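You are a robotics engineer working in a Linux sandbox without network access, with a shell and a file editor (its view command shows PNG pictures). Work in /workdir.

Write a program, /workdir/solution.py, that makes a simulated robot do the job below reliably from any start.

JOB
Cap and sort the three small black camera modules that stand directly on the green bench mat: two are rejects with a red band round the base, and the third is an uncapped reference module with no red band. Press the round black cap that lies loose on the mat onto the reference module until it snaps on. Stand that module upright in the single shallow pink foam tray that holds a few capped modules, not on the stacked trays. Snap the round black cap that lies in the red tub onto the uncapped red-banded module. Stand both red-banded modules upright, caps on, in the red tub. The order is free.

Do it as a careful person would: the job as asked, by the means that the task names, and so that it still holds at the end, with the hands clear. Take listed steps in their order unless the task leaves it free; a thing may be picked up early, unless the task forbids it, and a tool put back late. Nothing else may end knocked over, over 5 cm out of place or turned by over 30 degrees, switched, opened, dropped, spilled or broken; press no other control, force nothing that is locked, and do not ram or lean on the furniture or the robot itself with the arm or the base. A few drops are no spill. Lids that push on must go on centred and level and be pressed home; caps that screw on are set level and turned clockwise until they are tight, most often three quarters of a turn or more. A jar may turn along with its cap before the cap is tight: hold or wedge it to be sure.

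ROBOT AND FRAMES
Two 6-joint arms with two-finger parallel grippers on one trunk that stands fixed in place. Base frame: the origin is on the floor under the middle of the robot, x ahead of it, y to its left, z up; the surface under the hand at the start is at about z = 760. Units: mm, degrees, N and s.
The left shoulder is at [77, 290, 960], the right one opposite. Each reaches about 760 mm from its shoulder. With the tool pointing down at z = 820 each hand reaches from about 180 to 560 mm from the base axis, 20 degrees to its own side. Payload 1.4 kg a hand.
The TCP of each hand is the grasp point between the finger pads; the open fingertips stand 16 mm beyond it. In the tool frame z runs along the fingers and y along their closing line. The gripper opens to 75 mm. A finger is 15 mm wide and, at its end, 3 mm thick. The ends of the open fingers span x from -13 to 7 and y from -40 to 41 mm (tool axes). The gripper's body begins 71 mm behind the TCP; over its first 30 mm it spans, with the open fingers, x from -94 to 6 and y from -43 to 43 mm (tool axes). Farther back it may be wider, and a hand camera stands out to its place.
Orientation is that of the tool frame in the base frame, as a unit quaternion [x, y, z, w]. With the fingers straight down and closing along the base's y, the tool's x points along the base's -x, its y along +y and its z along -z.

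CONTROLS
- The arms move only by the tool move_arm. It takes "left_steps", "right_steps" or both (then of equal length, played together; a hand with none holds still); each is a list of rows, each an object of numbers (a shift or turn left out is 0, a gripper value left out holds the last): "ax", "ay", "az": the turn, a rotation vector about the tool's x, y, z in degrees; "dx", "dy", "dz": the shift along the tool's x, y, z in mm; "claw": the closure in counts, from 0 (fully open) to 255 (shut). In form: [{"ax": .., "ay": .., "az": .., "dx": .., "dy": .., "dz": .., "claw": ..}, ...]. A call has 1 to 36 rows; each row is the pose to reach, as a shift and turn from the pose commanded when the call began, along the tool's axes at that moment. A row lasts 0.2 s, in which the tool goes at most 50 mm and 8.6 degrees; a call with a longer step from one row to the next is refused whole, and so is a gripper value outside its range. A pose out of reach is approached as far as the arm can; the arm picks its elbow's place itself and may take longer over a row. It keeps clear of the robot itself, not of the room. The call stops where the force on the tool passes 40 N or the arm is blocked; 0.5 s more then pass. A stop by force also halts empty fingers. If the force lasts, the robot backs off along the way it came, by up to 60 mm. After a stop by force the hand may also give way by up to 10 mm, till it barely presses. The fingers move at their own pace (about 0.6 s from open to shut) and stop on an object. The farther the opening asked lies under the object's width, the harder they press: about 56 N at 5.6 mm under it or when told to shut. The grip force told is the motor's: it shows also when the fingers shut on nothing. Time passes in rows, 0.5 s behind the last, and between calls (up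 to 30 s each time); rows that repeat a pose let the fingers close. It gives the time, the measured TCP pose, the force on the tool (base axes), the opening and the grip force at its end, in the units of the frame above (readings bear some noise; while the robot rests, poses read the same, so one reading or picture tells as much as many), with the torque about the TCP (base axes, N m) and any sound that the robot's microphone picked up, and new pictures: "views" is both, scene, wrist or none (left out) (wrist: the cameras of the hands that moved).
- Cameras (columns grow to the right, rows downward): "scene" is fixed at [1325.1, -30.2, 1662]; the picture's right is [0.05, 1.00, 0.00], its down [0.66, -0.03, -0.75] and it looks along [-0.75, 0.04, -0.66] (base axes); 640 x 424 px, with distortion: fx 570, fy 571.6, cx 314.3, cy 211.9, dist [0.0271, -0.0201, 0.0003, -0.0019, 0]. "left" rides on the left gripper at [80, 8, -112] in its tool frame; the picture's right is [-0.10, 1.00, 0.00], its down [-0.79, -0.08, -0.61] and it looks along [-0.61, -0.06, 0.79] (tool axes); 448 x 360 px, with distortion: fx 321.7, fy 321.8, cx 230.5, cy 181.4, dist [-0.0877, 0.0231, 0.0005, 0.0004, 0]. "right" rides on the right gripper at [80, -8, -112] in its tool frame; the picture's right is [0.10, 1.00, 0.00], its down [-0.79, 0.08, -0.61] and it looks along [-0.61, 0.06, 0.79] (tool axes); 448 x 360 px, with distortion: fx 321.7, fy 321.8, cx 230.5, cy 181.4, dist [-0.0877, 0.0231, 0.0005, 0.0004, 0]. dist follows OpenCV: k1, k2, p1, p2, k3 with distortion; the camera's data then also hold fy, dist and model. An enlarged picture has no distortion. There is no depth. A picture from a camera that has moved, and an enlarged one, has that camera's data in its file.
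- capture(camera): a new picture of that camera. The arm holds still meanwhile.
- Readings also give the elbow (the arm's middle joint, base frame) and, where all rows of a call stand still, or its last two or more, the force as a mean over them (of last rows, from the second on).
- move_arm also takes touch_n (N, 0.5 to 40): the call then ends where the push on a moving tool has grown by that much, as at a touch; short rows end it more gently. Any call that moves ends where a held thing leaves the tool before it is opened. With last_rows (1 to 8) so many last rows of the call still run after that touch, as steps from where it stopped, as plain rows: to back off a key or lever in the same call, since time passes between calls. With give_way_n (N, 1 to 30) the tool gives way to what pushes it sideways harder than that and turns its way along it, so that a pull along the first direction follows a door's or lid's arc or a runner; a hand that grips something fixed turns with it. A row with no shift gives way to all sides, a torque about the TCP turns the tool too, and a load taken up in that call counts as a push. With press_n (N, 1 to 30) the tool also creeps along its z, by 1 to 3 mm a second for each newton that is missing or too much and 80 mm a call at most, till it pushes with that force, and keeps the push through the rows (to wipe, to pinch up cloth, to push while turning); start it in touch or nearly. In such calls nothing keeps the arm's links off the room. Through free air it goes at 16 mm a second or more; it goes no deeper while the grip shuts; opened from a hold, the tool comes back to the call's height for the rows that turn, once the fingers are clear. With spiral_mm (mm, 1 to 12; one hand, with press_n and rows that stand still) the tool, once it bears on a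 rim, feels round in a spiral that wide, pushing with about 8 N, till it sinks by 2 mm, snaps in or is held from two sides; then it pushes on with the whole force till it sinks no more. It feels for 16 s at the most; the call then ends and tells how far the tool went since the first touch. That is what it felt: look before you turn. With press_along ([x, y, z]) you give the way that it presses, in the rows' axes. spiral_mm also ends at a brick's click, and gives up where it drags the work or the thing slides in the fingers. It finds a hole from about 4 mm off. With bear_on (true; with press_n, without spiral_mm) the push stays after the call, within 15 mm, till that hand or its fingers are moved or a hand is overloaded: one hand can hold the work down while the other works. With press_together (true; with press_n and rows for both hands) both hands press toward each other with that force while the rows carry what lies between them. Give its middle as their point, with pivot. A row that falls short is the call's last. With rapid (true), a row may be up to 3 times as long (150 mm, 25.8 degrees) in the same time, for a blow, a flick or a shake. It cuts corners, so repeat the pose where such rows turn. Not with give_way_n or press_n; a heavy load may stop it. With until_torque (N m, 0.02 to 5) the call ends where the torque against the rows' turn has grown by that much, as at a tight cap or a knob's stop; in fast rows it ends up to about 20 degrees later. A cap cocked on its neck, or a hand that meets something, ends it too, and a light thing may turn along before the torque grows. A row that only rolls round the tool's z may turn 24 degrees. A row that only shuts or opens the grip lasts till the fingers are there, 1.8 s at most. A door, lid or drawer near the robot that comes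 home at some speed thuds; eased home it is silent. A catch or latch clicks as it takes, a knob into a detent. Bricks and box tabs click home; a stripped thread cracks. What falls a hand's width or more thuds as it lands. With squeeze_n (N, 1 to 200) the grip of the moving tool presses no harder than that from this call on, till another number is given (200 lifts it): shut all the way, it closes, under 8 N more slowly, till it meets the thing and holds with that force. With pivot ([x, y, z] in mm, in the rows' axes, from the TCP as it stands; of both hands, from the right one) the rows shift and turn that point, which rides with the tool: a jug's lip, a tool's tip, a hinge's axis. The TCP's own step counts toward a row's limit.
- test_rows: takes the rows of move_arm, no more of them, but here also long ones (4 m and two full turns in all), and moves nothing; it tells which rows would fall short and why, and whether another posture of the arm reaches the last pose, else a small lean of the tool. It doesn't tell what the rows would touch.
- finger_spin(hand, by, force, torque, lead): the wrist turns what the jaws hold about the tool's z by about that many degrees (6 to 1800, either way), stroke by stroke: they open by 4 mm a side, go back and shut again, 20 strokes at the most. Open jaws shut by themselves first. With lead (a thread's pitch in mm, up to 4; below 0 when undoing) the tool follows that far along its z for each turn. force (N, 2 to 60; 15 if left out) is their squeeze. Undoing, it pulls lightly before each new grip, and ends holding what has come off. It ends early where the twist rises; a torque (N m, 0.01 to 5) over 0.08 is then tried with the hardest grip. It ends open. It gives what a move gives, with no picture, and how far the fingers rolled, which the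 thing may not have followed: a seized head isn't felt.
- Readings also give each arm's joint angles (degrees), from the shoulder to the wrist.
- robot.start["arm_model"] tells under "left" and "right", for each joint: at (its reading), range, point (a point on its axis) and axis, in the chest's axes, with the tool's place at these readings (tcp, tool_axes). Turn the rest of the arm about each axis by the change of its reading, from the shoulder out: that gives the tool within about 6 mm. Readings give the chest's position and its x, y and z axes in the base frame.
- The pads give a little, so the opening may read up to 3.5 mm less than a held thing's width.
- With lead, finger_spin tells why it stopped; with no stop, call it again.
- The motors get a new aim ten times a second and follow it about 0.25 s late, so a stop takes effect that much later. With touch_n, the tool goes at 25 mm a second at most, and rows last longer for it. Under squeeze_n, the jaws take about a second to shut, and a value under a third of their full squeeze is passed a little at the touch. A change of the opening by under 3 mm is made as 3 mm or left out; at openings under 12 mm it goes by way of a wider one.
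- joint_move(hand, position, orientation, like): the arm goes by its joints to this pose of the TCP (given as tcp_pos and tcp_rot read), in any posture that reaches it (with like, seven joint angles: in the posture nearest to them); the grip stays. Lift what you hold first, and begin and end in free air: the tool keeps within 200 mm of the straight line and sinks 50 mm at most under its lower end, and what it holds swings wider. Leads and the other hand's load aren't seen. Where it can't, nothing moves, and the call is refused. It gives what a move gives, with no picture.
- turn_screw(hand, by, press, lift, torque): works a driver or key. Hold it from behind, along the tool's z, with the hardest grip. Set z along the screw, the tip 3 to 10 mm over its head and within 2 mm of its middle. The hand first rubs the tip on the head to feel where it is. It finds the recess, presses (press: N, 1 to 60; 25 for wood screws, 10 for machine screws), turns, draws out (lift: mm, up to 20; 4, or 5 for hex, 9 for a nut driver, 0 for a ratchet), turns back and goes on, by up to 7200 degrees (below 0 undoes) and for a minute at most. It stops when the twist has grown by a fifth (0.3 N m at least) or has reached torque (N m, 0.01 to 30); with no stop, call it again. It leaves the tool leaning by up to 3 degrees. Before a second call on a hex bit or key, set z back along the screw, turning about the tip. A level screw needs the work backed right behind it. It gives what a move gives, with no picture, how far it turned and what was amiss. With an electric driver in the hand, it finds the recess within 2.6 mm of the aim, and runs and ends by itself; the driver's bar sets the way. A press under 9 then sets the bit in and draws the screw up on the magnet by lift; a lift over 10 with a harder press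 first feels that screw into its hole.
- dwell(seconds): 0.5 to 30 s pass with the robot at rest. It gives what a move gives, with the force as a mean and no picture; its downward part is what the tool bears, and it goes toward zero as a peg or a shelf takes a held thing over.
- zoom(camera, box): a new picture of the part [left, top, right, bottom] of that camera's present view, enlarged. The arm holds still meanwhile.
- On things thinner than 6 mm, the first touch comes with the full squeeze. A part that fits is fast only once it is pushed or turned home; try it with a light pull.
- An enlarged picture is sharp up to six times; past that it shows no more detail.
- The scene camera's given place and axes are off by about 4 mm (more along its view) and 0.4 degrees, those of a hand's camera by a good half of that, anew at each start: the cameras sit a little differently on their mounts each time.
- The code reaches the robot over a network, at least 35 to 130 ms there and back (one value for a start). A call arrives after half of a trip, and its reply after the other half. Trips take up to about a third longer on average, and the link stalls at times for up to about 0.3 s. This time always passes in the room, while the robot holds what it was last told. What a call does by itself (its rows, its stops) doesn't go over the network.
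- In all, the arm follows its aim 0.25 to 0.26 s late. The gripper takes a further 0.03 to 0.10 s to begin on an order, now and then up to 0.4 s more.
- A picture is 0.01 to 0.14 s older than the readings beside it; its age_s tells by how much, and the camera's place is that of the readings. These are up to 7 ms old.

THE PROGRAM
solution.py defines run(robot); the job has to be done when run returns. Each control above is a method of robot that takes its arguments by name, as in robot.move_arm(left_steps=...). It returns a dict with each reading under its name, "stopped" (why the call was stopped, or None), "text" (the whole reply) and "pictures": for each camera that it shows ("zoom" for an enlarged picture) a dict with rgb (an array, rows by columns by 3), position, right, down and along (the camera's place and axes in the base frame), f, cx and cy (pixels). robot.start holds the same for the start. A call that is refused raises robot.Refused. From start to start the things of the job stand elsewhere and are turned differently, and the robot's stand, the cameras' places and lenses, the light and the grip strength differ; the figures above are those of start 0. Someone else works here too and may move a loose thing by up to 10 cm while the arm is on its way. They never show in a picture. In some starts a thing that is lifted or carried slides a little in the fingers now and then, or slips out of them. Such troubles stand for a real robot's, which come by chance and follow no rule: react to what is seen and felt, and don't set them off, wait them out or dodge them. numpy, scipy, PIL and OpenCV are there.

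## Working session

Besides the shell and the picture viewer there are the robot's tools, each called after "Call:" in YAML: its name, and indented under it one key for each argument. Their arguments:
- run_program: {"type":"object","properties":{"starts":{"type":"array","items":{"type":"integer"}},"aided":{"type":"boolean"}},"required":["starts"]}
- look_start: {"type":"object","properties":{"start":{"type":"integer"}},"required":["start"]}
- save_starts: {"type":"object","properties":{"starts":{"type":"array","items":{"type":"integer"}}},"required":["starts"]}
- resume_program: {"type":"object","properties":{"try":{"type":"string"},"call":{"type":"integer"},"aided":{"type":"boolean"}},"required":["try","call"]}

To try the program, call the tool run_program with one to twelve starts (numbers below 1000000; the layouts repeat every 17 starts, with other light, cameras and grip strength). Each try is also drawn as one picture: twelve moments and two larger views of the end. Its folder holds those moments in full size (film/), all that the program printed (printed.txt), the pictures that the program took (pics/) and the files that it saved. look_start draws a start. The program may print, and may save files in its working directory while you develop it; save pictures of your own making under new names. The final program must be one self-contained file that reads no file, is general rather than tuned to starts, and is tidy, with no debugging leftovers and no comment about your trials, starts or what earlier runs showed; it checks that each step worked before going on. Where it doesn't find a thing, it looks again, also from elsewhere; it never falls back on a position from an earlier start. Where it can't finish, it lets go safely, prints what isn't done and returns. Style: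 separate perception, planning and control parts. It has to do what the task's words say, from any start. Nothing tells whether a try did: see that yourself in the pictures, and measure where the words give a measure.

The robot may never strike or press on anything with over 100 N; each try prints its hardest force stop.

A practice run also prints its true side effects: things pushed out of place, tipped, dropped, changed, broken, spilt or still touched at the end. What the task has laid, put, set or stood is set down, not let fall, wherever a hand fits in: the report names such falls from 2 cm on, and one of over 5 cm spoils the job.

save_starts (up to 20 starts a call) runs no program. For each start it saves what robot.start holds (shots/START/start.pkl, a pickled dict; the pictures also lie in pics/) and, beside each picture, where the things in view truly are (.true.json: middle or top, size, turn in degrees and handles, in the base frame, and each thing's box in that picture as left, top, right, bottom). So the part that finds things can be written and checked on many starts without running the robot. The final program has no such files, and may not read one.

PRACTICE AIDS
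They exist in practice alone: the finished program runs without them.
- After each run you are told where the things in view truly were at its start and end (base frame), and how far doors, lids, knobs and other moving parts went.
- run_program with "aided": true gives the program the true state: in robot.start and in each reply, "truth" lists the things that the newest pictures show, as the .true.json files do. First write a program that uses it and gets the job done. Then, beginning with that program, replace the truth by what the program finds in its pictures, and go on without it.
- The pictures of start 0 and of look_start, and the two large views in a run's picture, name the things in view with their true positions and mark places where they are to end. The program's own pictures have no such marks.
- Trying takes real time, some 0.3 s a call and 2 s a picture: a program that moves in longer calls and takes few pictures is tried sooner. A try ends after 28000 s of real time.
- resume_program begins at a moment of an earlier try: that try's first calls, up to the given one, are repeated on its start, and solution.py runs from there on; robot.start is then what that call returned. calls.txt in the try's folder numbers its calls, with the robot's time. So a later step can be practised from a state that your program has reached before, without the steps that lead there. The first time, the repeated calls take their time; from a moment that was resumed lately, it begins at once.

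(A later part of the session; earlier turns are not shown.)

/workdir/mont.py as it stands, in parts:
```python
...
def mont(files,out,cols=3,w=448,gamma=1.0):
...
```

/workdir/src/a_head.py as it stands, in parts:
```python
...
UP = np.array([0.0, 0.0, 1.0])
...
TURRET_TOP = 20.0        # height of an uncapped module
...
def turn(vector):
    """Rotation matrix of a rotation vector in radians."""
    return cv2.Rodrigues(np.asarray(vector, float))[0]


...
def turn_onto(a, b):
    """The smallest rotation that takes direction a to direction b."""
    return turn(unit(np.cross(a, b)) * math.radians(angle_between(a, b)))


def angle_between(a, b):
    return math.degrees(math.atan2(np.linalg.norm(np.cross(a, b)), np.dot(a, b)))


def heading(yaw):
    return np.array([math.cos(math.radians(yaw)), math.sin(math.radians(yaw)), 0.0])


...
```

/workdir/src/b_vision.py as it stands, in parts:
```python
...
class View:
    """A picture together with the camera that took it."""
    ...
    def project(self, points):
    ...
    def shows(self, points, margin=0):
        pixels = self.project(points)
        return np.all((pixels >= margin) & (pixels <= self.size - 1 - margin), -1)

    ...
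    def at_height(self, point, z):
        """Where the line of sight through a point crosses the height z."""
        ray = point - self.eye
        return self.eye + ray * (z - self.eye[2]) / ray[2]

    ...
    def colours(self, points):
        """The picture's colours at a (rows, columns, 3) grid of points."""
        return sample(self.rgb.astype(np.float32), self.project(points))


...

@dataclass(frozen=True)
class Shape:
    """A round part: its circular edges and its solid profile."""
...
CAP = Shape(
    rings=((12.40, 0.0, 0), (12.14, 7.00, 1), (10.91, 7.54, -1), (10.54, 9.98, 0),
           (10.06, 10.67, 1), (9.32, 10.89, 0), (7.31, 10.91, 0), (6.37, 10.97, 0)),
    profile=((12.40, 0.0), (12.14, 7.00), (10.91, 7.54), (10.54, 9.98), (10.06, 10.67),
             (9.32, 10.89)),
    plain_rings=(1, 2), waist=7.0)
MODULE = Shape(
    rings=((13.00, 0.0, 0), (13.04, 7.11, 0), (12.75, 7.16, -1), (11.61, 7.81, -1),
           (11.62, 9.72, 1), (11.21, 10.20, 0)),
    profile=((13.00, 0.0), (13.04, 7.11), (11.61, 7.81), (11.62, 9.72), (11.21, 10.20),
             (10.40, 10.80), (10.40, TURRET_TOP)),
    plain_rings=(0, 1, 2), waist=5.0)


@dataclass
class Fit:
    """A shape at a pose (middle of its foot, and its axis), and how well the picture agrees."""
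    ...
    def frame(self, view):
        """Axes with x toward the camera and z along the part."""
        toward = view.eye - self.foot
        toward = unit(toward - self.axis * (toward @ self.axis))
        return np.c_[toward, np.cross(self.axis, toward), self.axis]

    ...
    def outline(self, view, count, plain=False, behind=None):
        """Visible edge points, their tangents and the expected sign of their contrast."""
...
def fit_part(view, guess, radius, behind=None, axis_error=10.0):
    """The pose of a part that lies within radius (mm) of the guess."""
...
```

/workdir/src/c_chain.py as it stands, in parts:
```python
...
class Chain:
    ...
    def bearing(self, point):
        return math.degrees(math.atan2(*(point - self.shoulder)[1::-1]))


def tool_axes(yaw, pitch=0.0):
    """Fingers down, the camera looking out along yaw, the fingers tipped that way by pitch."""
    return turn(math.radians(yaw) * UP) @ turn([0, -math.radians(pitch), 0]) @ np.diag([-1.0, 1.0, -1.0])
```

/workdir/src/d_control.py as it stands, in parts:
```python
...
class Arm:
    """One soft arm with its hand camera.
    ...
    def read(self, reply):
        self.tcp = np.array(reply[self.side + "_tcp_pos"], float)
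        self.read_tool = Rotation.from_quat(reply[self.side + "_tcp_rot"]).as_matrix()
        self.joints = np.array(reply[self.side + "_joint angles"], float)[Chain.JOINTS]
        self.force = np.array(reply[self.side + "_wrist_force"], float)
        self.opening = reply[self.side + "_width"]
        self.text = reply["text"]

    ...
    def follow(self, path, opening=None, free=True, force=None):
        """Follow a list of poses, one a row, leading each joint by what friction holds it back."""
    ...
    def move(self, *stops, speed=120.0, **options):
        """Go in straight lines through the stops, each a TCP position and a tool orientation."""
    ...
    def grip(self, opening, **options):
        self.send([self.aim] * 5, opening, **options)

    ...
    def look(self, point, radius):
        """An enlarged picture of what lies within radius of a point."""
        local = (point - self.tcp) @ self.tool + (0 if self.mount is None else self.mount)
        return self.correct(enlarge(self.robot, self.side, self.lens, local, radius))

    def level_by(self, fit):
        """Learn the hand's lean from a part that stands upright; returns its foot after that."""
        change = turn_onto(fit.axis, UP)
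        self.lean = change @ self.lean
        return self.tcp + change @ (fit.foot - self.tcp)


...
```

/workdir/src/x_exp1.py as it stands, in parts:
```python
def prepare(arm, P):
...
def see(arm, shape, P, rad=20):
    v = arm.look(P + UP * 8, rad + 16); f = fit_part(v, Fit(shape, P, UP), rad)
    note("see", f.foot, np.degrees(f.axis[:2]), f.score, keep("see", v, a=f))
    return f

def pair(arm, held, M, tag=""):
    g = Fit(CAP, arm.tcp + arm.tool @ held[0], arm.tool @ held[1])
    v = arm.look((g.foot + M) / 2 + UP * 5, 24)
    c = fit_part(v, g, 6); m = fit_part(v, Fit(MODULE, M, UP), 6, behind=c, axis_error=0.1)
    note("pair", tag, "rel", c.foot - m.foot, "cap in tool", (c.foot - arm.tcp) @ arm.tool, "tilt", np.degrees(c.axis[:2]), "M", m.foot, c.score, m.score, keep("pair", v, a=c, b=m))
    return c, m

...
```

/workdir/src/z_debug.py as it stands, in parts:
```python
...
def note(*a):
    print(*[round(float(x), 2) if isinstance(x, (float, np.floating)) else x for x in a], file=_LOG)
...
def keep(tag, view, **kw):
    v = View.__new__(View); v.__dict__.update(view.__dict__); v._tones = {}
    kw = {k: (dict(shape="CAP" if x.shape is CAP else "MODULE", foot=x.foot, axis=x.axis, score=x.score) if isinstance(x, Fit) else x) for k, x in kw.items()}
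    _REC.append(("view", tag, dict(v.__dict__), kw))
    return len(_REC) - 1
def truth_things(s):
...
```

```bash
cd /workdir && cat mont.py && cat > showrec.py <<'EOF'
import sys, pickle, numpy as np, cv2
from mont import mont
def load(run):
    return pickle.load(open(f'{run}/rec.pkl','rb'))
def mkview(S,d):
    v=S.View.__new__(S.View); v.__dict__.update(d); v._tones={}; return v
def show(run, ids, out, cols=3, w=600, draw=True, gamma=0.7):
    import solution as S
    R=load(run); ims=[]
    for i in ids:
        _,tag,d,kw=R[i]; v=mkview(S,d); im=cv2.resize(v.rgb[...,::-1].copy(),None,fx=2,fy=2,interpolation=cv2.INTER_CUBIC)
        if draw:
            for k,f in kw.items():
                if isinstance(f,dict) and 'shape' in f:
                    F=S.Fit(getattr(S,f['shape']),f['foot'],f['axis'])
                    for p in v.project(F.outline(v,40)[0]): cv2.circle(im,(int(round(p[0]*2+.5)),int(round(p[1]*2+.5))),1,(0,255,255) if k=='a' else (255,128,0),-1)
        cv2.putText(im,f'{i} {tag}',(5,30),0,1,(255,255,255),2); ims.append(im)
    mont(ims,out,cols,w,gamma)
if __name__=='__main__':
    show(sys.argv[1],[int(x) for x in sys.argv[2].split(',')],'/tmp/v.png',cols=int(sys.argv[3]) if len(sys.argv)>3 else 3,draw=len(sys.argv)<=4)
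EOF
python showrec.py runs/006_start0 19,23,27,47,49,51,55,63,71 3 nodraw; grep -n "test_rows" -A2 runs/006_start0/calls.txt | cut -c1-300; sed -n 8p runs/006_start0/dbg.txt
```

```text
import sys,cv2,numpy as np,os
def mont(files,out,cols=3,w=448,gamma=1.0):
    ims=[]
    for f in files:
        i=cv2.imread(f) if isinstance(f,str) else f
        i=cv2.resize(i,(w,int(w*i.shape[0]/i.shape[1])),interpolation=cv2.INTER_AREA if w<i.shape[1] else cv2.INTER_CUBIC)
        if gamma!=1: i=(255*(i/255.)**gamma).astype(np.uint8)
        if isinstance(f,str): cv2.putText(i,os.path.basename(f)[:-4],(3,14),0,0.45,(0,255,255),1)
        ims.append(i)
    H=max(i.shape[0] for i in ims)
    ims=[np.pad(i,((0,H-i.shape[0]),(0,0),(0,0))) for i in ims]
    while len(ims)%cols: ims.append(np.zeros_like(ims[0]))
    cv2.imwrite(out,np.vstack([np.hstack(ims[r:r+cols]) for r in range(0,len(ims),cols)]))
if __name__=='__main__':
    mont(sys.argv[5:],sys.argv[1],int(sys.argv[2]),int(sys.argv[3]),float(sys.argv[4]))
8:8 8.1 s test_rows
9-9 10.2 s move_arm
10-10 10.3 s zoom
{'stopped': None, 'text': 'left hand would fall short: row 2 (row 2: joint 4 at its end (1 is at the shoulder); short by 1.0 mm and 16.0 degrees; no clear posture reaches the last pose from here; it does with the tool turned by [-7.0, -24.0, -16.0] degrees about the base axes)', 'left hand would fall short': 'row 2 (row 2: joint 4 at its end (1 is at the shoulder); short by 1.0 mm and 16.0 degrees; no clear posture reaches the last pose from here; it does with the tool turned by [-7.0, -24.0, -16.0] degrees about the base axes)', 'truth': [{'name': 'reference module', 'centre': [267.0, 84.0, 770.0], 'size': [25.0, 25.0, 20.0], 'yaw': 11.0, 'tilt': 0, 'foot_top_z': [760.0, 780.0]}, {'name': 'foam work tray', 'top': [650.0,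 99.0, 768.0], 'size': [260.0, 200.0], 'yaw': -90.0}, {'name': 'red-banded reject module', 'centre': [376.0, -73.0, 770.0], 'size': [25.0, 25.0, 20.0], 'yaw': -65.0, 'tilt': 0, 'foot_top_z': [760.0, 780.0]}, {'name': 'reject tub', 'top': [305.0, -185.0, 763.0], 'size': [78.0, 98.0], 'yaw': -81.0}, {'name': 'red-banded reject module', 'centre': [300.0, -100.0, 770.0], 'size': [25.0, 25.0, 20.0], 'yaw': -90.0, 'tilt': 0, 'foot_top_z': [760.0, 780.0]}, {'name': 'round cap', 'centre': [360.0, 150.0, 766.0], 'size': [24.0, 24.0, 11.0], 'yaw': -90.0, 'tilt': 0, 'foot_top_z': [760.0, 771.0]}, {'name': 'round cap', 'centre': [300.0, -100.0, 777.0], 'size': [24.0, 24.0, 11.0], 'yaw': -90.0, 'tilt': 0, 'foot_top_z': [771.0, 782.0]}, {'name': 'round cap', 'centre': [305.0, -185.0, 770.0], 'size': [24.0, 24.0, 11.0], 'yaw': -81.0, 'tilt': 0, 'foot_top_z': [764.0, 775.0]}, {'name': 'reject tub', 'centre': [305.0, -185.0, 777.0], 'size': [90.0, 110.0, 35.0], 'yaw': -81.0, 'tilt': 0, 'foot_top_z': [760.0, 795.0]}, {'name': 'round cap', 'centre': [514.0, -16.0, 785.0], 'size': [24.0, 24.0, 11.0], 'yaw': -150.0, 'tilt': 0, 'foot_top_z': [779.0, 790.0]}, {'name': 'camera module', 'centre': [514.0, -16.0, 778.0], 'size': [25.0, 25.0, 20.0], 'yaw': -150.0, 'tilt': 0, 'foot_top_z': [768.0, 788.0]}, {'name': 'round cap', 'centre': [507.0, -51.0, 785.0], 'size': [24.0, 24.0, 11.0], 'yaw': 80.0, 'tilt': 0, 'foot_top_z': [779.0, 790.0]}, {'name': 'camera module', 'centre': [507.0, -51.0, 778.0], 'size': [25.0, 25.0, 20.0], 'yaw': 80.0, 'tilt': 0, 'foot_top_z': [768.0, 788.0]}, {'name': 'round cap', 'centre': [548.0, -8.0, 785.0], 'size': [24.0, 24.0, 11.0], 'yaw': -145.0, 'tilt': 0, 'foot_top_z': [779.0, 790.0]}, {'name': 'camera module', 'centre': [548.0, -8.0, 778.0], 'size': [25.0, 25.0, 20.0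], 'yaw': -145.0, 'tilt': 0, 'foot_top_z': [768.0, 788.0]}, {'name': 'round cap', 'centre': [539.0, -53.0, 785.0], 'size': [24.0, 24.0, 11.0], 'yaw': -140.0, 'tilt': 0, 'foot_top_z': [779.0, 790.0]}], 'pictures': {}}
```

View /tmp/v.png

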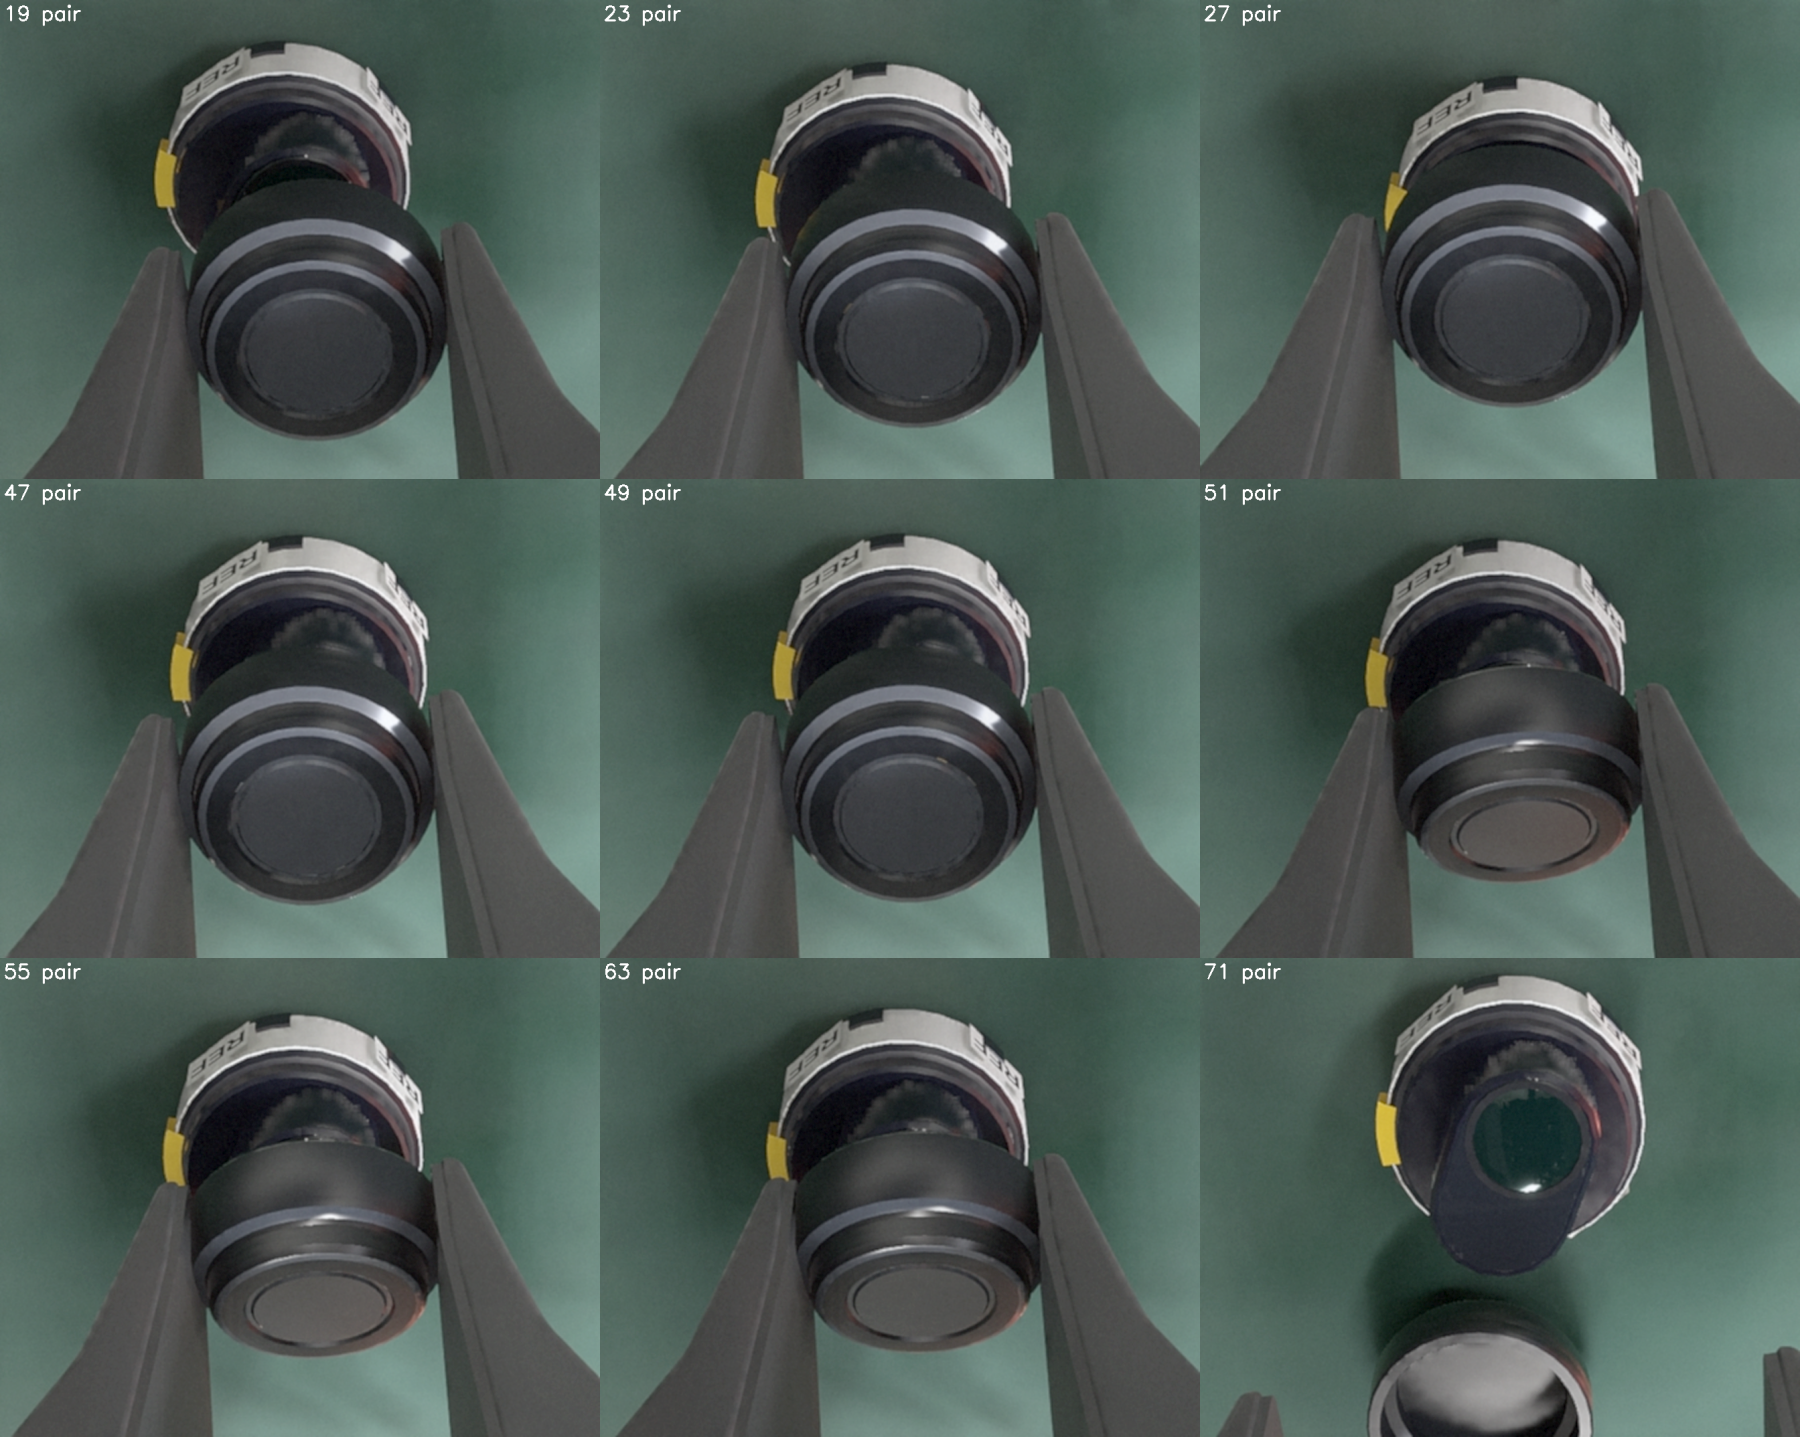

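```bash
cd /workdir && cat > t_coax.py <<'EOF'
import pickle,numpy as np,sys
exec(open('src/a_head.py').read()); exec(open('src/b_vision.py').read())
np.set_printoptions(suppress=True,precision=2,linewidth=200)
for s in (0,1,4,7,13):
    P,st=pickle.load(open(f'runs/005_start{s}/log.pkl','rb'))
    for tag,p in P:
        if tag=='ngcap' and p['cam']!='scene':
            v=View(p); T=np.array(p['true'],float)
            g=v.at_height(v.eye+v.axes@np.r_[(v.size/2-v.centre)/v.focal,1]*100,772)
            c=fit_part(v,Fit(CAP,np.r_[g[:2],771.],UP),14)
            m=fit_part(v,Fit(MODULE,c.foot-11*c.axis,c.axis),3,behind=c,axis_error=0.1)
            print(s,p['cam'],'d %.0f'%np.linalg.norm(v.eye-c.foot),(c.foot-m.foot)@m.frame(v),'%.2f %.2f'%(c.score,m.score), 'elev %.0f'%angle_between(v.eye-c.foot,c.axis))
EOF
python t_coax.py
```

```text
0 right d 178 [ 2.52 -0.04  8.78] 0.62 0.91 elev 26
0 right d 175 [ 0.98 -0.01 12.44] 0.52 0.76 elev 30
0 right d 167 [ 1.54  0.   12.22] 0.41 0.61 elev 46
0 right d 174 [ 1.   -0.01 12.12] 0.61 0.63 elev 35
1 right d 166 [ 0.68 -0.04 11.94] 0.63 0.66 elev 28
1 right d 163 [ 0.69 -0.   11.92] 0.65 0.69 elev 29
1 right d 161 [ 1.15 -0.01 11.77] 0.66 0.70 elev 47
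1 right d 168 [ 0.91 -0.01 11.81] 0.69 0.61 elev 39
4 right d 178 [ 0.67 -0.03 11.9 ] 0.56 0.68 elev 27
4 right d 174 [ 0.67 -0.02 11.95] 0.59 0.65 elev 28
4 right d 169 [ 1.13 -0.01 11.73] 0.57 0.67 elev 46
4 right d 176 [ 0.73 -0.02 11.65] 0.63 0.55 elev 37
7 right d 171 [ 0.89 -0.03 12.47] 0.66 0.70 elev 26
7 right d 167 [ 2.36 -0.02  8.44] 0.68 0.87 elev 26
7 right d 162 [ 1.1  -0.03 11.78] 0.67 0.64 elev 46
7 right d 169 [ 0.99 -0.01 11.99] 0.72 0.61 elev 38
13 right d 179 [ 0.95 -0.   12.7 ] 0.38 0.63 elev 26
13 right d 162 [ 5.77  2.3  13.36] 0.16 0.06 elev 38
13 right d 156 [ 3.11 -1.72  9.39] 0.15 0.05 elev 48
13 right d 174 [ 9.85  1.25 25.63] 0.15 0.16 elev 33
```

```bash
cd /workdir && python - <<'EOF'
s=open('src/b_vision.py').read()
old=s[s.index('MODULE = Shape('):s.index('@dataclass\nclass Fit')]
new='''MODULE = Shape(
    rings=((12.88, 0.0, 0), (12.92, 7.05, 0), (12.64, 7.10, -1), (11.51, 7.74, -1),
           (11.52, 9.63, 1), (11.11, 10.11, 0)),
    profile=((12.88, 0.0), (12.92, 7.05), (11.51, 7.74), (11.52, 9.63), (11.11, 10.11),
             (10.30, 10.70), (10.30, TURRET_TOP)),
    plain_rings=(0, 1, 2), waist=5.0)


'''
open('src/b_vision.py','w').write(s.replace(old,new))
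s=open('src/x_exp1.py').read()
head=s[:s.index('def pair(')]
open('src/x_exp2.py','w').write(head+'''
def pair(arm, held, M, yaw, tag=""):
    g = Fit(CAP, arm.tcp + arm.tool @ held[0], arm.tool @ held[1])
    v = arm.look((g.foot + M) / 2 + UP * 5, 24)
    c = fit_part(v, g, 4); m = fit_part(v, Fit(MODULE, M, UP), 6, behind=c, axis_error=0.1)
    B = np.c_[heading(yaw), heading(yaw + 90), UP]
    note("pair", tag, "rel", (c.foot - m.foot) @ B, "in tool", (c.foot - arm.tcp) @ arm.tool, "tilt", np.degrees(c.axis @ B)[:2], "M", m.foot, c.score, m.score, "F", arm.force[2], keep("pair", v, a=c, b=m))
    return c, m

def run(robot):
    T = truth_things(robot.start)
    L, R = Arm(robot, "left"), Arm(robot, "right")
    R.move((np.array([300, -330, 950.]), tool_axes(0)))
    arm = L
    tool = prepare(arm, T["ref"]); yaw = arm.chain.bearing(T["ref"])
    M = arm.level_by(see(arm, MODULE, T["ref"])); arm.move((M + UP * 48, tool))
    M = arm.level_by(see(arm, MODULE, M, 6)); mtool = tool; mlean = arm.lean
    P = T["cap"] + M - T["ref"]; tool = tool_axes(arm.chain.bearing(P))
    arm.move((arm.tcp + UP * 15, mtool), (P + UP * 60, tool), (P + UP * 45, tool))
    P = arm.level_by(see(arm, CAP, P)); arm.move((P + UP * 32, tool), speed=40)
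    P = arm.level_by(see(arm, CAP, P, 6)); arm.move((P + UP * 16.5, tool), speed=40)
    arm.grip(0); note("grip", arm.opening)
    arm.move((arm.tcp + UP * 35, tool), speed=60)
    f = see(arm, CAP, P + UP * 35, 6); held = (f.foot - arm.tcp) @ arm.tool, f.axis @ arm.tool; note("held", *held)
    arm.lean = mlean
    tool = turn_onto(mtool @ held[1], UP) @ mtool
    X, Y = heading(yaw), heading(yaw + 90)
    def at(z, d=0, tilt=np.zeros(3)):
        t = turn(np.radians(tilt)) @ tool
        return M + UP * z + d - t @ held[0], t
    arm.move(at(38))
    bias = np.zeros(3)
    for i in range(14):
        arm.move(at(28, bias), at(40, bias + 10 * Y - 8 * X), at(24, bias), at(16.5, bias), speed=40, free=False)
        c, m = pair(arm, held, M, yaw, f"plain {i}")
        if m.score > 0.4:
            rel = (c.foot - m.foot) * [1, 1, 0]
            bias = bias - rel / min(i + 1, 3) + (m.foot - M) * [1, 1, 0] * 0
    arm.move(at(30, bias), speed=40)
    c, m = pair(arm, held, M, yaw, "up")
    for name, go, tilt in (("roll", Y, 9 * X), ("pitch", X, -9 * Y)):
        for e in (0, 1.5, -1.5, 2.5):
            d = bias + e * np.cross(UP, go)
            arm.move(at(30, d), at(38, d - 14 * go, tilt), at(24, d - 4 * go, tilt), at(17, d - 4 * go, tilt), speed=40, free=False)
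            c, m = pair(arm, held, M, yaw, f"{name} {e} set")
            arm.move(at(16, d + 2 * go, tilt), speed=10, free=False)
            c, m = pair(arm, held, M, yaw, f"{name} {e} slid")
            arm.move(at(14, d + 1.5 * go), speed=10, free=False)
            c, m = pair(arm, held, M, yaw, f"{name} {e} level")
            arm.move(at(30, d + 1.5 * go), speed=30)
            c, m = pair(arm, held, M, yaw, "up")
            if m.score > 0.4: M = m.foot
    for i in range(12):
        arm.move(at(28, bias), at(40, bias + 10 * Y - 8 * X), at(24, bias), at(15.5, bias), speed=40, free=False)
        c, m = pair(arm, held, M, yaw, f"plain {i}")
        if (c.foot - m.foot)[2] < 18: break
        bias = bias - (c.foot - m.foot) * [1, 1, 0] / min(i + 1, 3)
    else:
        return
    for F in (0, 3, 6, 9, 12, 15, 18, 22, 26, 30):
        arm.follow([at(10, bias)] * 2, free=False, force=-UP * F); c, m = pair(arm, held, M, yaw, f"F {F}")
        if "click" in arm.text or "snap" in arm.text: break
    arm.move(at(11, bias), speed=20, free=False); pair(arm, held, M, yaw, "rest")
    arm.move(at(26, bias), speed=40); pair(arm, held, M + UP * 15, yaw, "lifted")
    arm.move(at(10, bias), speed=20, free=False); arm.grip(40); arm.move(at(50))
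''')
EOF
cat > build.sh <<'EOF'
#!/bin/sh
cd /workdir; cat src/a_head.py src/b_vision.py src/c_chain.py src/d_control.py "$@" src/z_debug.py > solution.py
EOF
chmod +x build.sh; ./build.sh src/x_exp2.py; python t_coax.py | head -16
```

```text
0 right d 178 [ 1.77 -0.04  7.23] 0.62 0.92 elev 26
0 right d 175 [ 1.84 -0.02  6.87] 0.52 0.92 elev 30
0 right d 167 [ 0.37  0.   10.98] 0.41 0.68 elev 46
0 right d 174 [ 0.08 -0.01 10.74] 0.61 0.64 elev 35
1 right d 166 [-0.04 -0.04 10.47] 0.63 0.70 elev 28
1 right d 163 [-0.03 -0.   10.5 ] 0.65 0.69 elev 29
1 right d 161 [ 0.09 -0.01 10.7 ] 0.66 0.68 elev 47
1 right d 168 [-0.03 -0.01 10.55] 0.69 0.60 elev 39
4 right d 178 [-0.09 -0.03 10.29] 0.56 0.66 elev 27
4 right d 174 [-0.08 -0.03 10.42] 0.59 0.64 elev 28
4 right d 169 [ 0.06 -0.01 10.62] 0.57 0.63 elev 46
4 right d 176 [-0.24 -0.02 10.28] 0.63 0.53 elev 37
7 right d 171 [ 1.8  -0.03  7.31] 0.66 0.94 elev 26
7 right d 167 [ 1.66 -0.02  7.  ] 0.68 0.88 elev 26
7 right d 162 [ 0.06 -0.03 10.67] 0.67 0.62 elev 46
7 right d 169 [ 0.07 -0.01 10.73] 0.72 0.61 elev 38
```

Call:
run_program:
  starts: [0]
  aided: true

```text
start 0: the program ran to its end; ended at 150 s after 127 calls; force stops 0; side effects: none; picture: runs/007_start0/film.png
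truly, at the start (base frame, mm): reference module middle [267.0, 84.0, 770.0], turned 11.0 degrees; foam work tray top [650.0, 99.0, 768.0], turned -90.0 degrees; red-banded reject module middle [376.0, -73.0, 770.0], turned -65.0 degrees; reject tub top [305.0, -185.0, 763.0], turned -81.0 degrees; red-banded reject module middle [300.0, -100.0, 770.0], turned -90.0 degrees; round cap middle [305.0, -185.0, 770.0], turned -81.0 degrees; reject tub middle [305.0, -185.0, 777.0], turned -81.0 degrees; round cap middle [360.0, 150.0, 766.0], turned -90.0 degrees; round cap middle [300.0, -100.0, 777.0], turned -90.0 degrees; round cap middle [507.0, -51.0, 785.0], turned 80.0 degrees; camera module middle [507.0, -51.0, 778.0], turned 80.0 degrees; round cap middle [539.0, -53.0, 785.0], turned -140.0 degrees; round cap middle [514.0, -16.0, 785.0], turned -150.0 degrees; camera module middle [539.0, -53.0, 778.0], turned -140.0 degrees; camera module middle [514.0, -16.0, 778.0], turned -150.0 degrees; round cap middle [548.0, -8.0, 785.0], turned -145.0 degrees
truly, at the end (base frame, mm): reference module middle [270.0, 86.0, 770.0], turned 9.0 degrees; foam work tray top [650.0, 99.0, 768.0], turned -90.0 degrees; red-banded reject module middle [376.0, -73.0, 770.0], turned -65.0 degrees; reject tub top [305.0, -185.0, 763.0], turned -81.0 degrees; red-banded reject module middle [300.0, -100.0, 770.0], turned -90.0 degrees; round cap middle [270.0, 86.0, 777.0], turned -107.0 degrees; round cap middle [300.0, -100.0, 777.0], turned -90.0 degrees; round cap middle [305.0, -185.0, 770.0], turned -81.0 degrees; reject tub middle [305.0, -185.0, 777.0], turned -81.0 degrees; round cap middle [514.0, -16.0, 785.0], turned -150.0 degrees; camera module middle [514.0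, -16.0, 778.0], turned -150.0 degrees; round cap middle [507.0, -51.0, 785.0], turned 80.0 degrees; camera module middle [507.0, -51.0, 778.0], turned 80.0 degrees; round cap middle [548.0, -8.0, 785.0], turned -145.0 degrees; camera module middle [548.0, -8.0, 778.0], turned -145.0 degrees; round cap middle [539.0, -53.0, 785.0], turned -140.0 degrees
```

```bash
cd /workdir && grep -v "^    mv" runs/007_start0/dbg.txt | cut -c1-200
```

```text
fingers [ 0.98  1.49 -3.01] 0.85 3
see [264.4   83.45 763.09] [ 1.35 -0.2 ] 0.38 4
see [265.78  83.4  762.4 ] [0.24 0.  ] 0.57 6
see [360.38 149.84 760.57] [-0.05  0.28] 0.44 8
see [360.09 149.58 760.22] [-0.04 -0.05] 0.62 10
grip 24.6
see [359.76 149.36 794.84] [-0.6  -0.28] 0.67 14
held [-1.94 -0.06 15.46] [ 0.01 -0.01 -1.  ]
pair plain 0 rel [ 0.32  1.46 19.22] in tool [-1.65 -0.31 15.45] tilt [-0.23  0.33] M [265.    82.04 762.03] 0.65 0.48 F 6.1 17
pair plain 1 rel [-1.27 -1.4  15.58] in tool [-1.81 -0.78 15.48] tilt [-0.31  0.06] M [265.29  82.09 761.44] 0.65 0.44 F 2.8 19
pair plain 2 rel [-2.79  0.   11.5 ] in tool [-1.86 -0.41 15.35] tilt [-0.23  0.23] M [265.9   80.85 765.43] 0.64 0.47 F 2.8 21
pair plain 3 rel [ 1.94  0.16 19.54] in tool [-1.7  -0.18 15.3 ] tilt [0.75 0.32] M [264.13  83.32 761.55] 0.64 0.53 F 4.9 23
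pair plain 4 rel [ 1.93  0.63 19.37] in tool [-1.45 -0.31 15.2 ] tilt [1.08 0.12] M [264.    83.58 761.82] 0.65 0.53 F 4.0 25
pair plain 5 rel [-0.41 -0.05 15.17] in tool [-1.3   0.05 15.39] tilt [1.45 0.29] M [263.66  83.53 761.92] 0.66 0.48 F 1.3 27
pair plain 6 rel [ 2.2   1.85 19.1 ] in tool [-1.59 -0.13 15.45] tilt [1.62 0.14] M [263.57  83.29 761.73] 0.64 0.49 F 4.0 29
pair plain 7 rel [ 1.19 -0.49 19.39] in tool [-1.48 -0.18 15.29] tilt [1.87 0.43] M [263.74  83.51 761.82] 0.65 0.52 F 4.0 31
pair plain 8 rel [ 1.5   0.53 19.16] in tool [-1.36 -0.13 15.21] tilt [2.54 0.12] M [263.55  83.36 761.82] 0.64 0.52 F 5.0 33
pair plain 9 rel [-0.14  0.08 16.26] in tool [-1.55  0.08 15.34] tilt [2.63 0.31] M [263.4   83.65 762.29] 0.65 0.49 F 1.3 35
pair plain 10 rel [ 0.9   0.09 19.02] in tool [-1.7  -0.15 15.4 ] tilt [3.17 0.07] M [263.34  83.77 761.77] 0.66 0.46 F 3.3 37
pair plain 11 rel [-0.1  -0.31 15.64] in tool [-1.55 -0.21 15.1 ] tilt [3.56 0.38] M [262.71  84.23 761.94] 0.64 0.45 F 1.7 39
pair plain 12 rel [-1.7   0.04 19.95] in tool [-1.53 -0.3  15.48] tilt [2.76 0.14] M [262.71  84.11 761.75] 0.66 0.48 F 5.7 41
pair plain 13 rel [-6.48 -0.06 21.5 ] in tool [-1.58 -0.29 15.26] tilt [2.47 0.22] M [266.86  78.32 754.33] 0.66 0.35 F 1.6 43
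pair up rel [ 1.6  -0.42 29.39] in tool [-1.74 -0.12 15.38] tilt [2.24 0.24] M [263.27  85.03 762.52] 0.67 0.46 F -1.3 45
pair roll 0 set rel [ 1.22 -4.75 18.12] in tool [-1.33 -0.12 15.53] tilt [ 2.98 -8.99] M [263.82  85.68 761.49] 0.64 0.52 F 4.4 47
pair roll 0 slid rel [ 0.89 -0.89 18.76] in tool [-1.73 -0.06 15.75] tilt [ 2.75 -8.13] M [264.63  85.37 761.42] 0.62 0.53 F 1.7 49
pair roll 0 level rel [-2.46  0.21 24.59] in tool [-1.34  0.09 15.3 ] tilt [3.16 0.48] M [266.26  84.57 756.29] 0.64 0.33 F 5.5 51
pair up rel [ 1.11  1.32 31.12] in tool [-1.39 -0.1  15.3 ] tilt [2.86 0.29] M [263.11  85.02 762.67] 0.67 0.47 F -1.6 53
pair roll 1.5 set rel [-2.16 -6.45 18.67] in tool [-1.51 -0.38 15.18] tilt [ 2.67 -8.97] M [263.93  86.61 762.45] 0.65 0.58 F 3.9 55
pair roll 1.5 slid rel [-1.97 -6.21 18.46] in tool [-1.6  -0.09 15.61] tilt [ 2.64 -8.32] M [264.82  87.14 762.24] 0.65 0.53 F 6.3 57
pair roll 1.5 level rel [-2.62 -6.04 20.08] in tool [-1.9  -0.07 15.55] tilt [2.03 0.49] M [265.31  87.09 761.35] 0.65 0.53 F 6.3 59
pair up rel [-3.83 -2.56 30.16] in tool [-1.69 -0.22 15.4 ] tilt [1.88 0.04] M [264.99  87.43 762.83] 0.68 0.45 F -2.7 61
pair roll -1.5 set rel [-0.55 -5.03 18.17] in tool [-1.66  0.46 15.18] tilt [ 1.8 -9.1] M [265.    87.57 762.67] 0.64 0.53 F 4.7 63
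pair roll -1.5 slid rel [ 0.1  -4.71 16.9 ] in tool [-1.62 -0.16 15.45] tilt [ 1.75 -8.53] M [265.2   88.14 763.66] 0.67 0.5 F 4.8 65
pair roll -1.5 level rel [-0.5  -4.81 18.91] in tool [-1.74 -0.22 15.32] tilt [1.19 0.4 ] M [265.89  88.11 762.56] 0.66 0.43 F 6.9 67
pair up rel [ 0.22 -1.37 29.82] in tool [-1.62 -0.35 15.47] tilt [ 1.08 -0.14] M [265.87  88.25 762.59] 0.67 0.47 F -2.4 69
pair roll 2.5 set rel [-4.72 -6.14 20.26] in tool [-1.63 -0.35 15.25] tilt [ 0.62 -9.19] M [266.48  88.13 761.09] 0.64 0.49 F 5.1 71
pair roll 2.5 slid rel [-4.65 -6.05 20.17] in tool [-1.33 -0.01 15.54] tilt [ 0.63 -8.45] M [266.72  88.78 760.91] 0.65 0.51 F 4.4 73
pair roll 2.5 level rel [-4.29 -5.89 19.92] in tool [-1.59 -0.43 15.29] tilt [0.47 0.78] M [266.68  88.41 761.99] 0.66 0.46 F 4.6 75
pair up rel [-3.71 -0.17 29.7 ] in tool [-1.88 -0.29 15.34] tilt [0.22 0.08] M [266.72  88.65 762.54] 0.66 0.46 F -3.7 77
pair pitch 0 set rel [-18.31  -0.4   26.61] in tool [-1.67  0.48 15.44] tilt [-8.71 -0.03] M [273.9   78.25 752.84] 0.63 0.56 F 6.1 79
pair pitch 0 slid rel [-13.26  -0.23  21.16] in tool [-1.64  0.39 15.02] tilt [-7.78 -0.14] M [271.98  81.68 758.54] 0.62 0.57 F 2.8 81
pair pitch 0 level rel [-10.17  -0.5   20.47] in tool [-1.94 -0.03 15.19] tilt [ 0.96 -0.35] M [269.41  83.61 761.1 ] 0.66 0.6 F 3.4 83
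pair up rel [ 1.79 -0.55 31.26] in tool [-1.68 -0.2  15.2 ] tilt [-0.77  0.04] M [266.69  87.66 762.35] 0.68 0.49 F -1.6 85
pair pitch 1.5 set rel [-8.54 -0.05 18.62] in tool [-1.66  0.05 15.37] tilt [-9.59 -0.08] M [267.04  86.63 760.49] 0.64 0.55 F 5.4 87
pair pitch 1.5 slid rel [-9.95  0.04 20.77] in tool [-1.8  -0.08 15.19] tilt [-8.44 -0.29] M [268.67  85.85 758.86] 0.63 0.46 F 2.9 89
pair pitch 1.5 level rel [-9.92  0.04 23.43] in tool [-1.9  -0.09 15.17] tilt [ 0.73 -0.03] M [267.97  85.29 758.04] 0.65 0.54 F 3.3 91
pair up rel [-0.2   0.68 30.46] in tool [-2.22 -0.87 15.52] tilt [-0.93 -0.34] M [266.67  87.13 762.3 ] 0.67 0.46 F -3.4 93
pair pitch -1.5 set rel [-6.32 -3.11 18.97] in tool [-1.8  -0.4  15.31] tilt [-10.26  -0.24] M [266.92  86.86 761.47] 0.61 0.42 F 2.6 95
pair pitch -1.5 slid rel [-6.16 -3.13 18.66] in tool [-1.6  -0.53 15.36] tilt [-8.48 -0.4 ] M [266.78  86.86 761.79] 0.59 0.4 F 2.7 97
pair pitch -1.5 level rel [-6.42 -3.08 19.41] in tool [-1.76 -0.07 15.  ] tilt [ 0.22 -0.41] M [266.79  86.79 762.03] 0.64 0.34 F 5.2 99
pair up rel [ 2.01 -3.29 31.5 ] in tool [-1.51 -0.33 15.52] tilt [-1.26 -0.18] M [266.47  87.5  762.47] 0.66 0.46 F -1.0 101
pair pitch 2.5 set rel [-10.46  -0.1   16.48] in tool [-1.84 -0.17 15.25] tilt [-10.26  -0.03] M [270.27  83.36 762.79] 0.61 0.72 F 4.3 103
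pair pitch 2.5 slid rel [-5.23  0.17 14.41] in tool [-1.66 -0.22 15.29] tilt [-9.32 -0.17] M [267.06  87.12 765.03] 0.62 0.4 F 2.9 105
pair pitch 2.5 level rel [-7.17 -0.34 21.52] in tool [-1.92 -0.29 15.23] tilt [-0.46 -0.2 ] M [267.77  85.3  759.61] 0.64 0.45 F 4.5 107
pair up rel [ 0.89  0.88 30.24] in tool [-1.88 -0.11 15.51] tilt [-1.66 -0.46] M [267.42  87.   762.34] 0.66 0.46 F -1.8 109
pair plain 0 rel [-2.63 -0.97 19.56] in tool [-1.99 -0.09 15.56] tilt [-1.74 -0.2 ] M [266.87  85.95 761.06] 0.64 0.44 F 4.6 111
pair plain 1 rel [ 1.15  0.64 16.03] in tool [-1.34 -0.28 15.  ] tilt [-1.28 -0.26] M [266.22  85.9  762.25] 0.66 0.48 F 1.8 113
pair F 0 rel [-1.92 -0.18  7.59] in tool [-1.86 -0.28 15.18] tilt [-1.64 -0.23] M [269.1   84.71 765.91] 0.63 0.57 F 2.9 115
pair F 3 rel [-2.24 -0.09  8.21] in tool [-1.97 -0.35 15.16] tilt [-1.65 -0.32] M [268.72  83.92 764.91] 0.64 0.57 F 5.3 117
   !! 142.1 ['heard: snap'] None
pair F 6 rel [-2.14  0.16  7.2 ] in tool [-1.76 -0.07 15.23] tilt [-1.59 -0.26] M [269.52  84.52 764.86] 0.62 0.78 F 6.9 119
pair rest rel [-2.05  0.18  7.03] in tool [-2.01 -0.4  15.28] tilt [-1.6  -0.15] M [269.24  83.48 767.28] 0.61 0.79 F -2.2 121
pair lifted rel [-1.86  0.29 14.33] in tool [-1.77 -0.17 15.13] tilt [-2.08 -0.19] M [270.34  81.65 775.25] 0.63 0.43 F -2.3 123
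```

```bash
cd /workdir && python - <<'EOF'
import pickle,cv2
from mont import mont
ims=[]
for s in (0,1,4,7,13):
    P,st=pickle.load(open(f'runs/005_start{s}/log.pkl','rb'))
    ims+=[p['rgb'][...,::-1].copy() for tag,p in P if tag=='scene_full']
mont(ims[:4],'/tmp/v.png',2,960)
EOF
```

```text
(no output)
```

View /tmp/v.png

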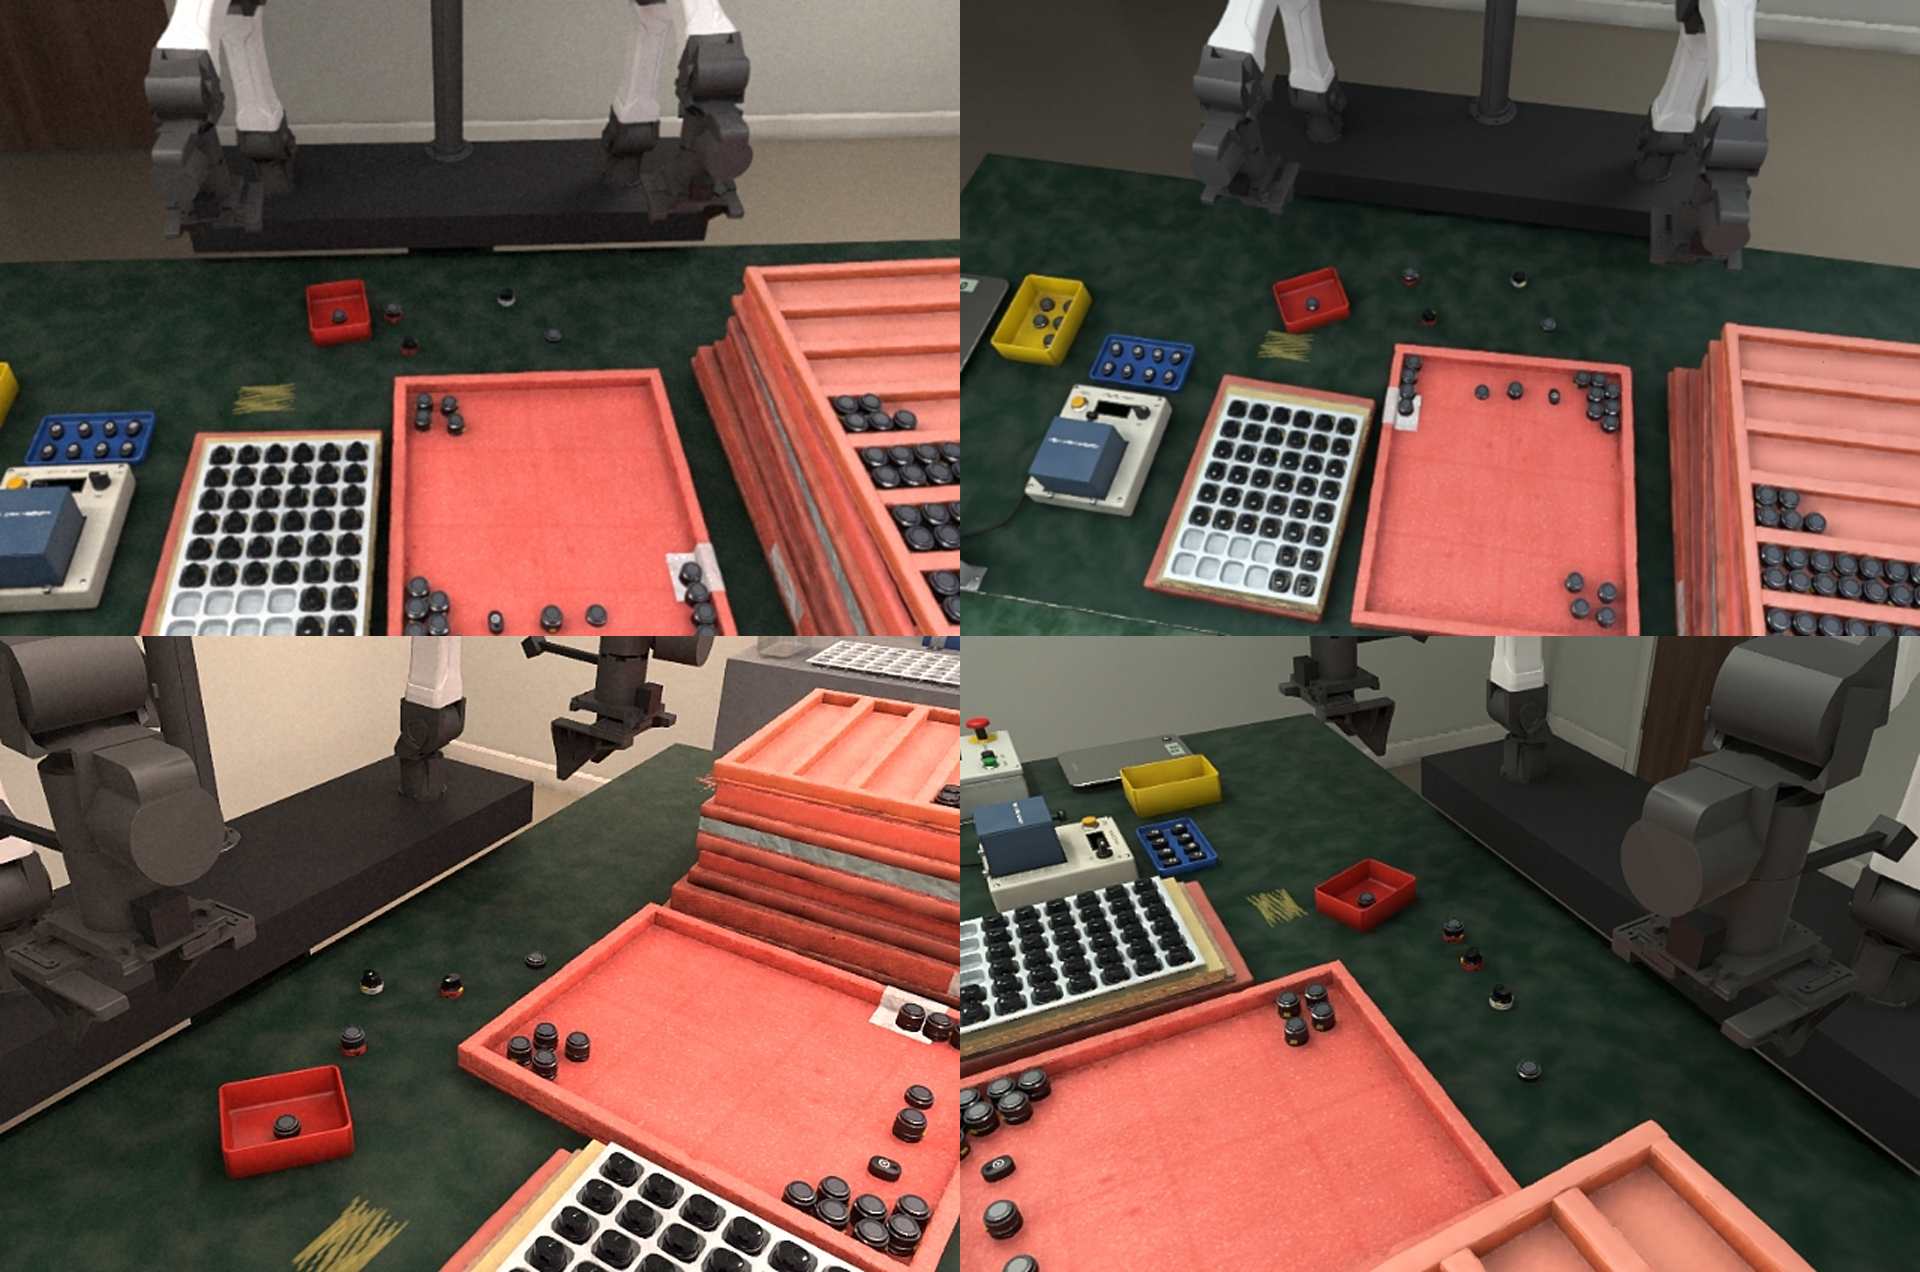

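```bash
cd /workdir && cat > t_ortho.py <<'EOF'
import pickle,numpy as np,sys,json
exec(open('src/a_head.py').read()); exec(open('src/b_vision.py').read())
from mont import mont
ims=[]
xs=np.arange(100,1000,2.); ys=np.arange(-450,650,2.)
G=np.stack(np.meshgrid(xs,ys,[760.],indexing='ij'),-1)[:,:,0]
for s in range(17):
    st=pickle.load(open(f'shots/{s}/start.pkl','rb')); v=View(st['pictures']['scene'])
    o=(v.colours(G)*v.shows(G)[...,None]).astype(np.uint8)[...,::-1].copy()
    o=(255*(o/255.)**0.7).astype(np.uint8)
    for x in range(200,1000,200): cv2.line(o,(0,(x-100)//2),(550,(x-100)//2),(255,255,0),1)
    for y in range(-400,650,200): cv2.line(o,((y+450)//2,0),((y+450)//2,450),(255,255,0),1)
    cv2.putText(o,f'{s} {v.eye.round().astype(int).tolist()}',(5,20),0,0.7,(255,255,255),2); ims.append(o)
mont(ims[:16],'/tmp/v.png',4,480)
EOF
python t_ortho.py
```

```text
(no output)
```

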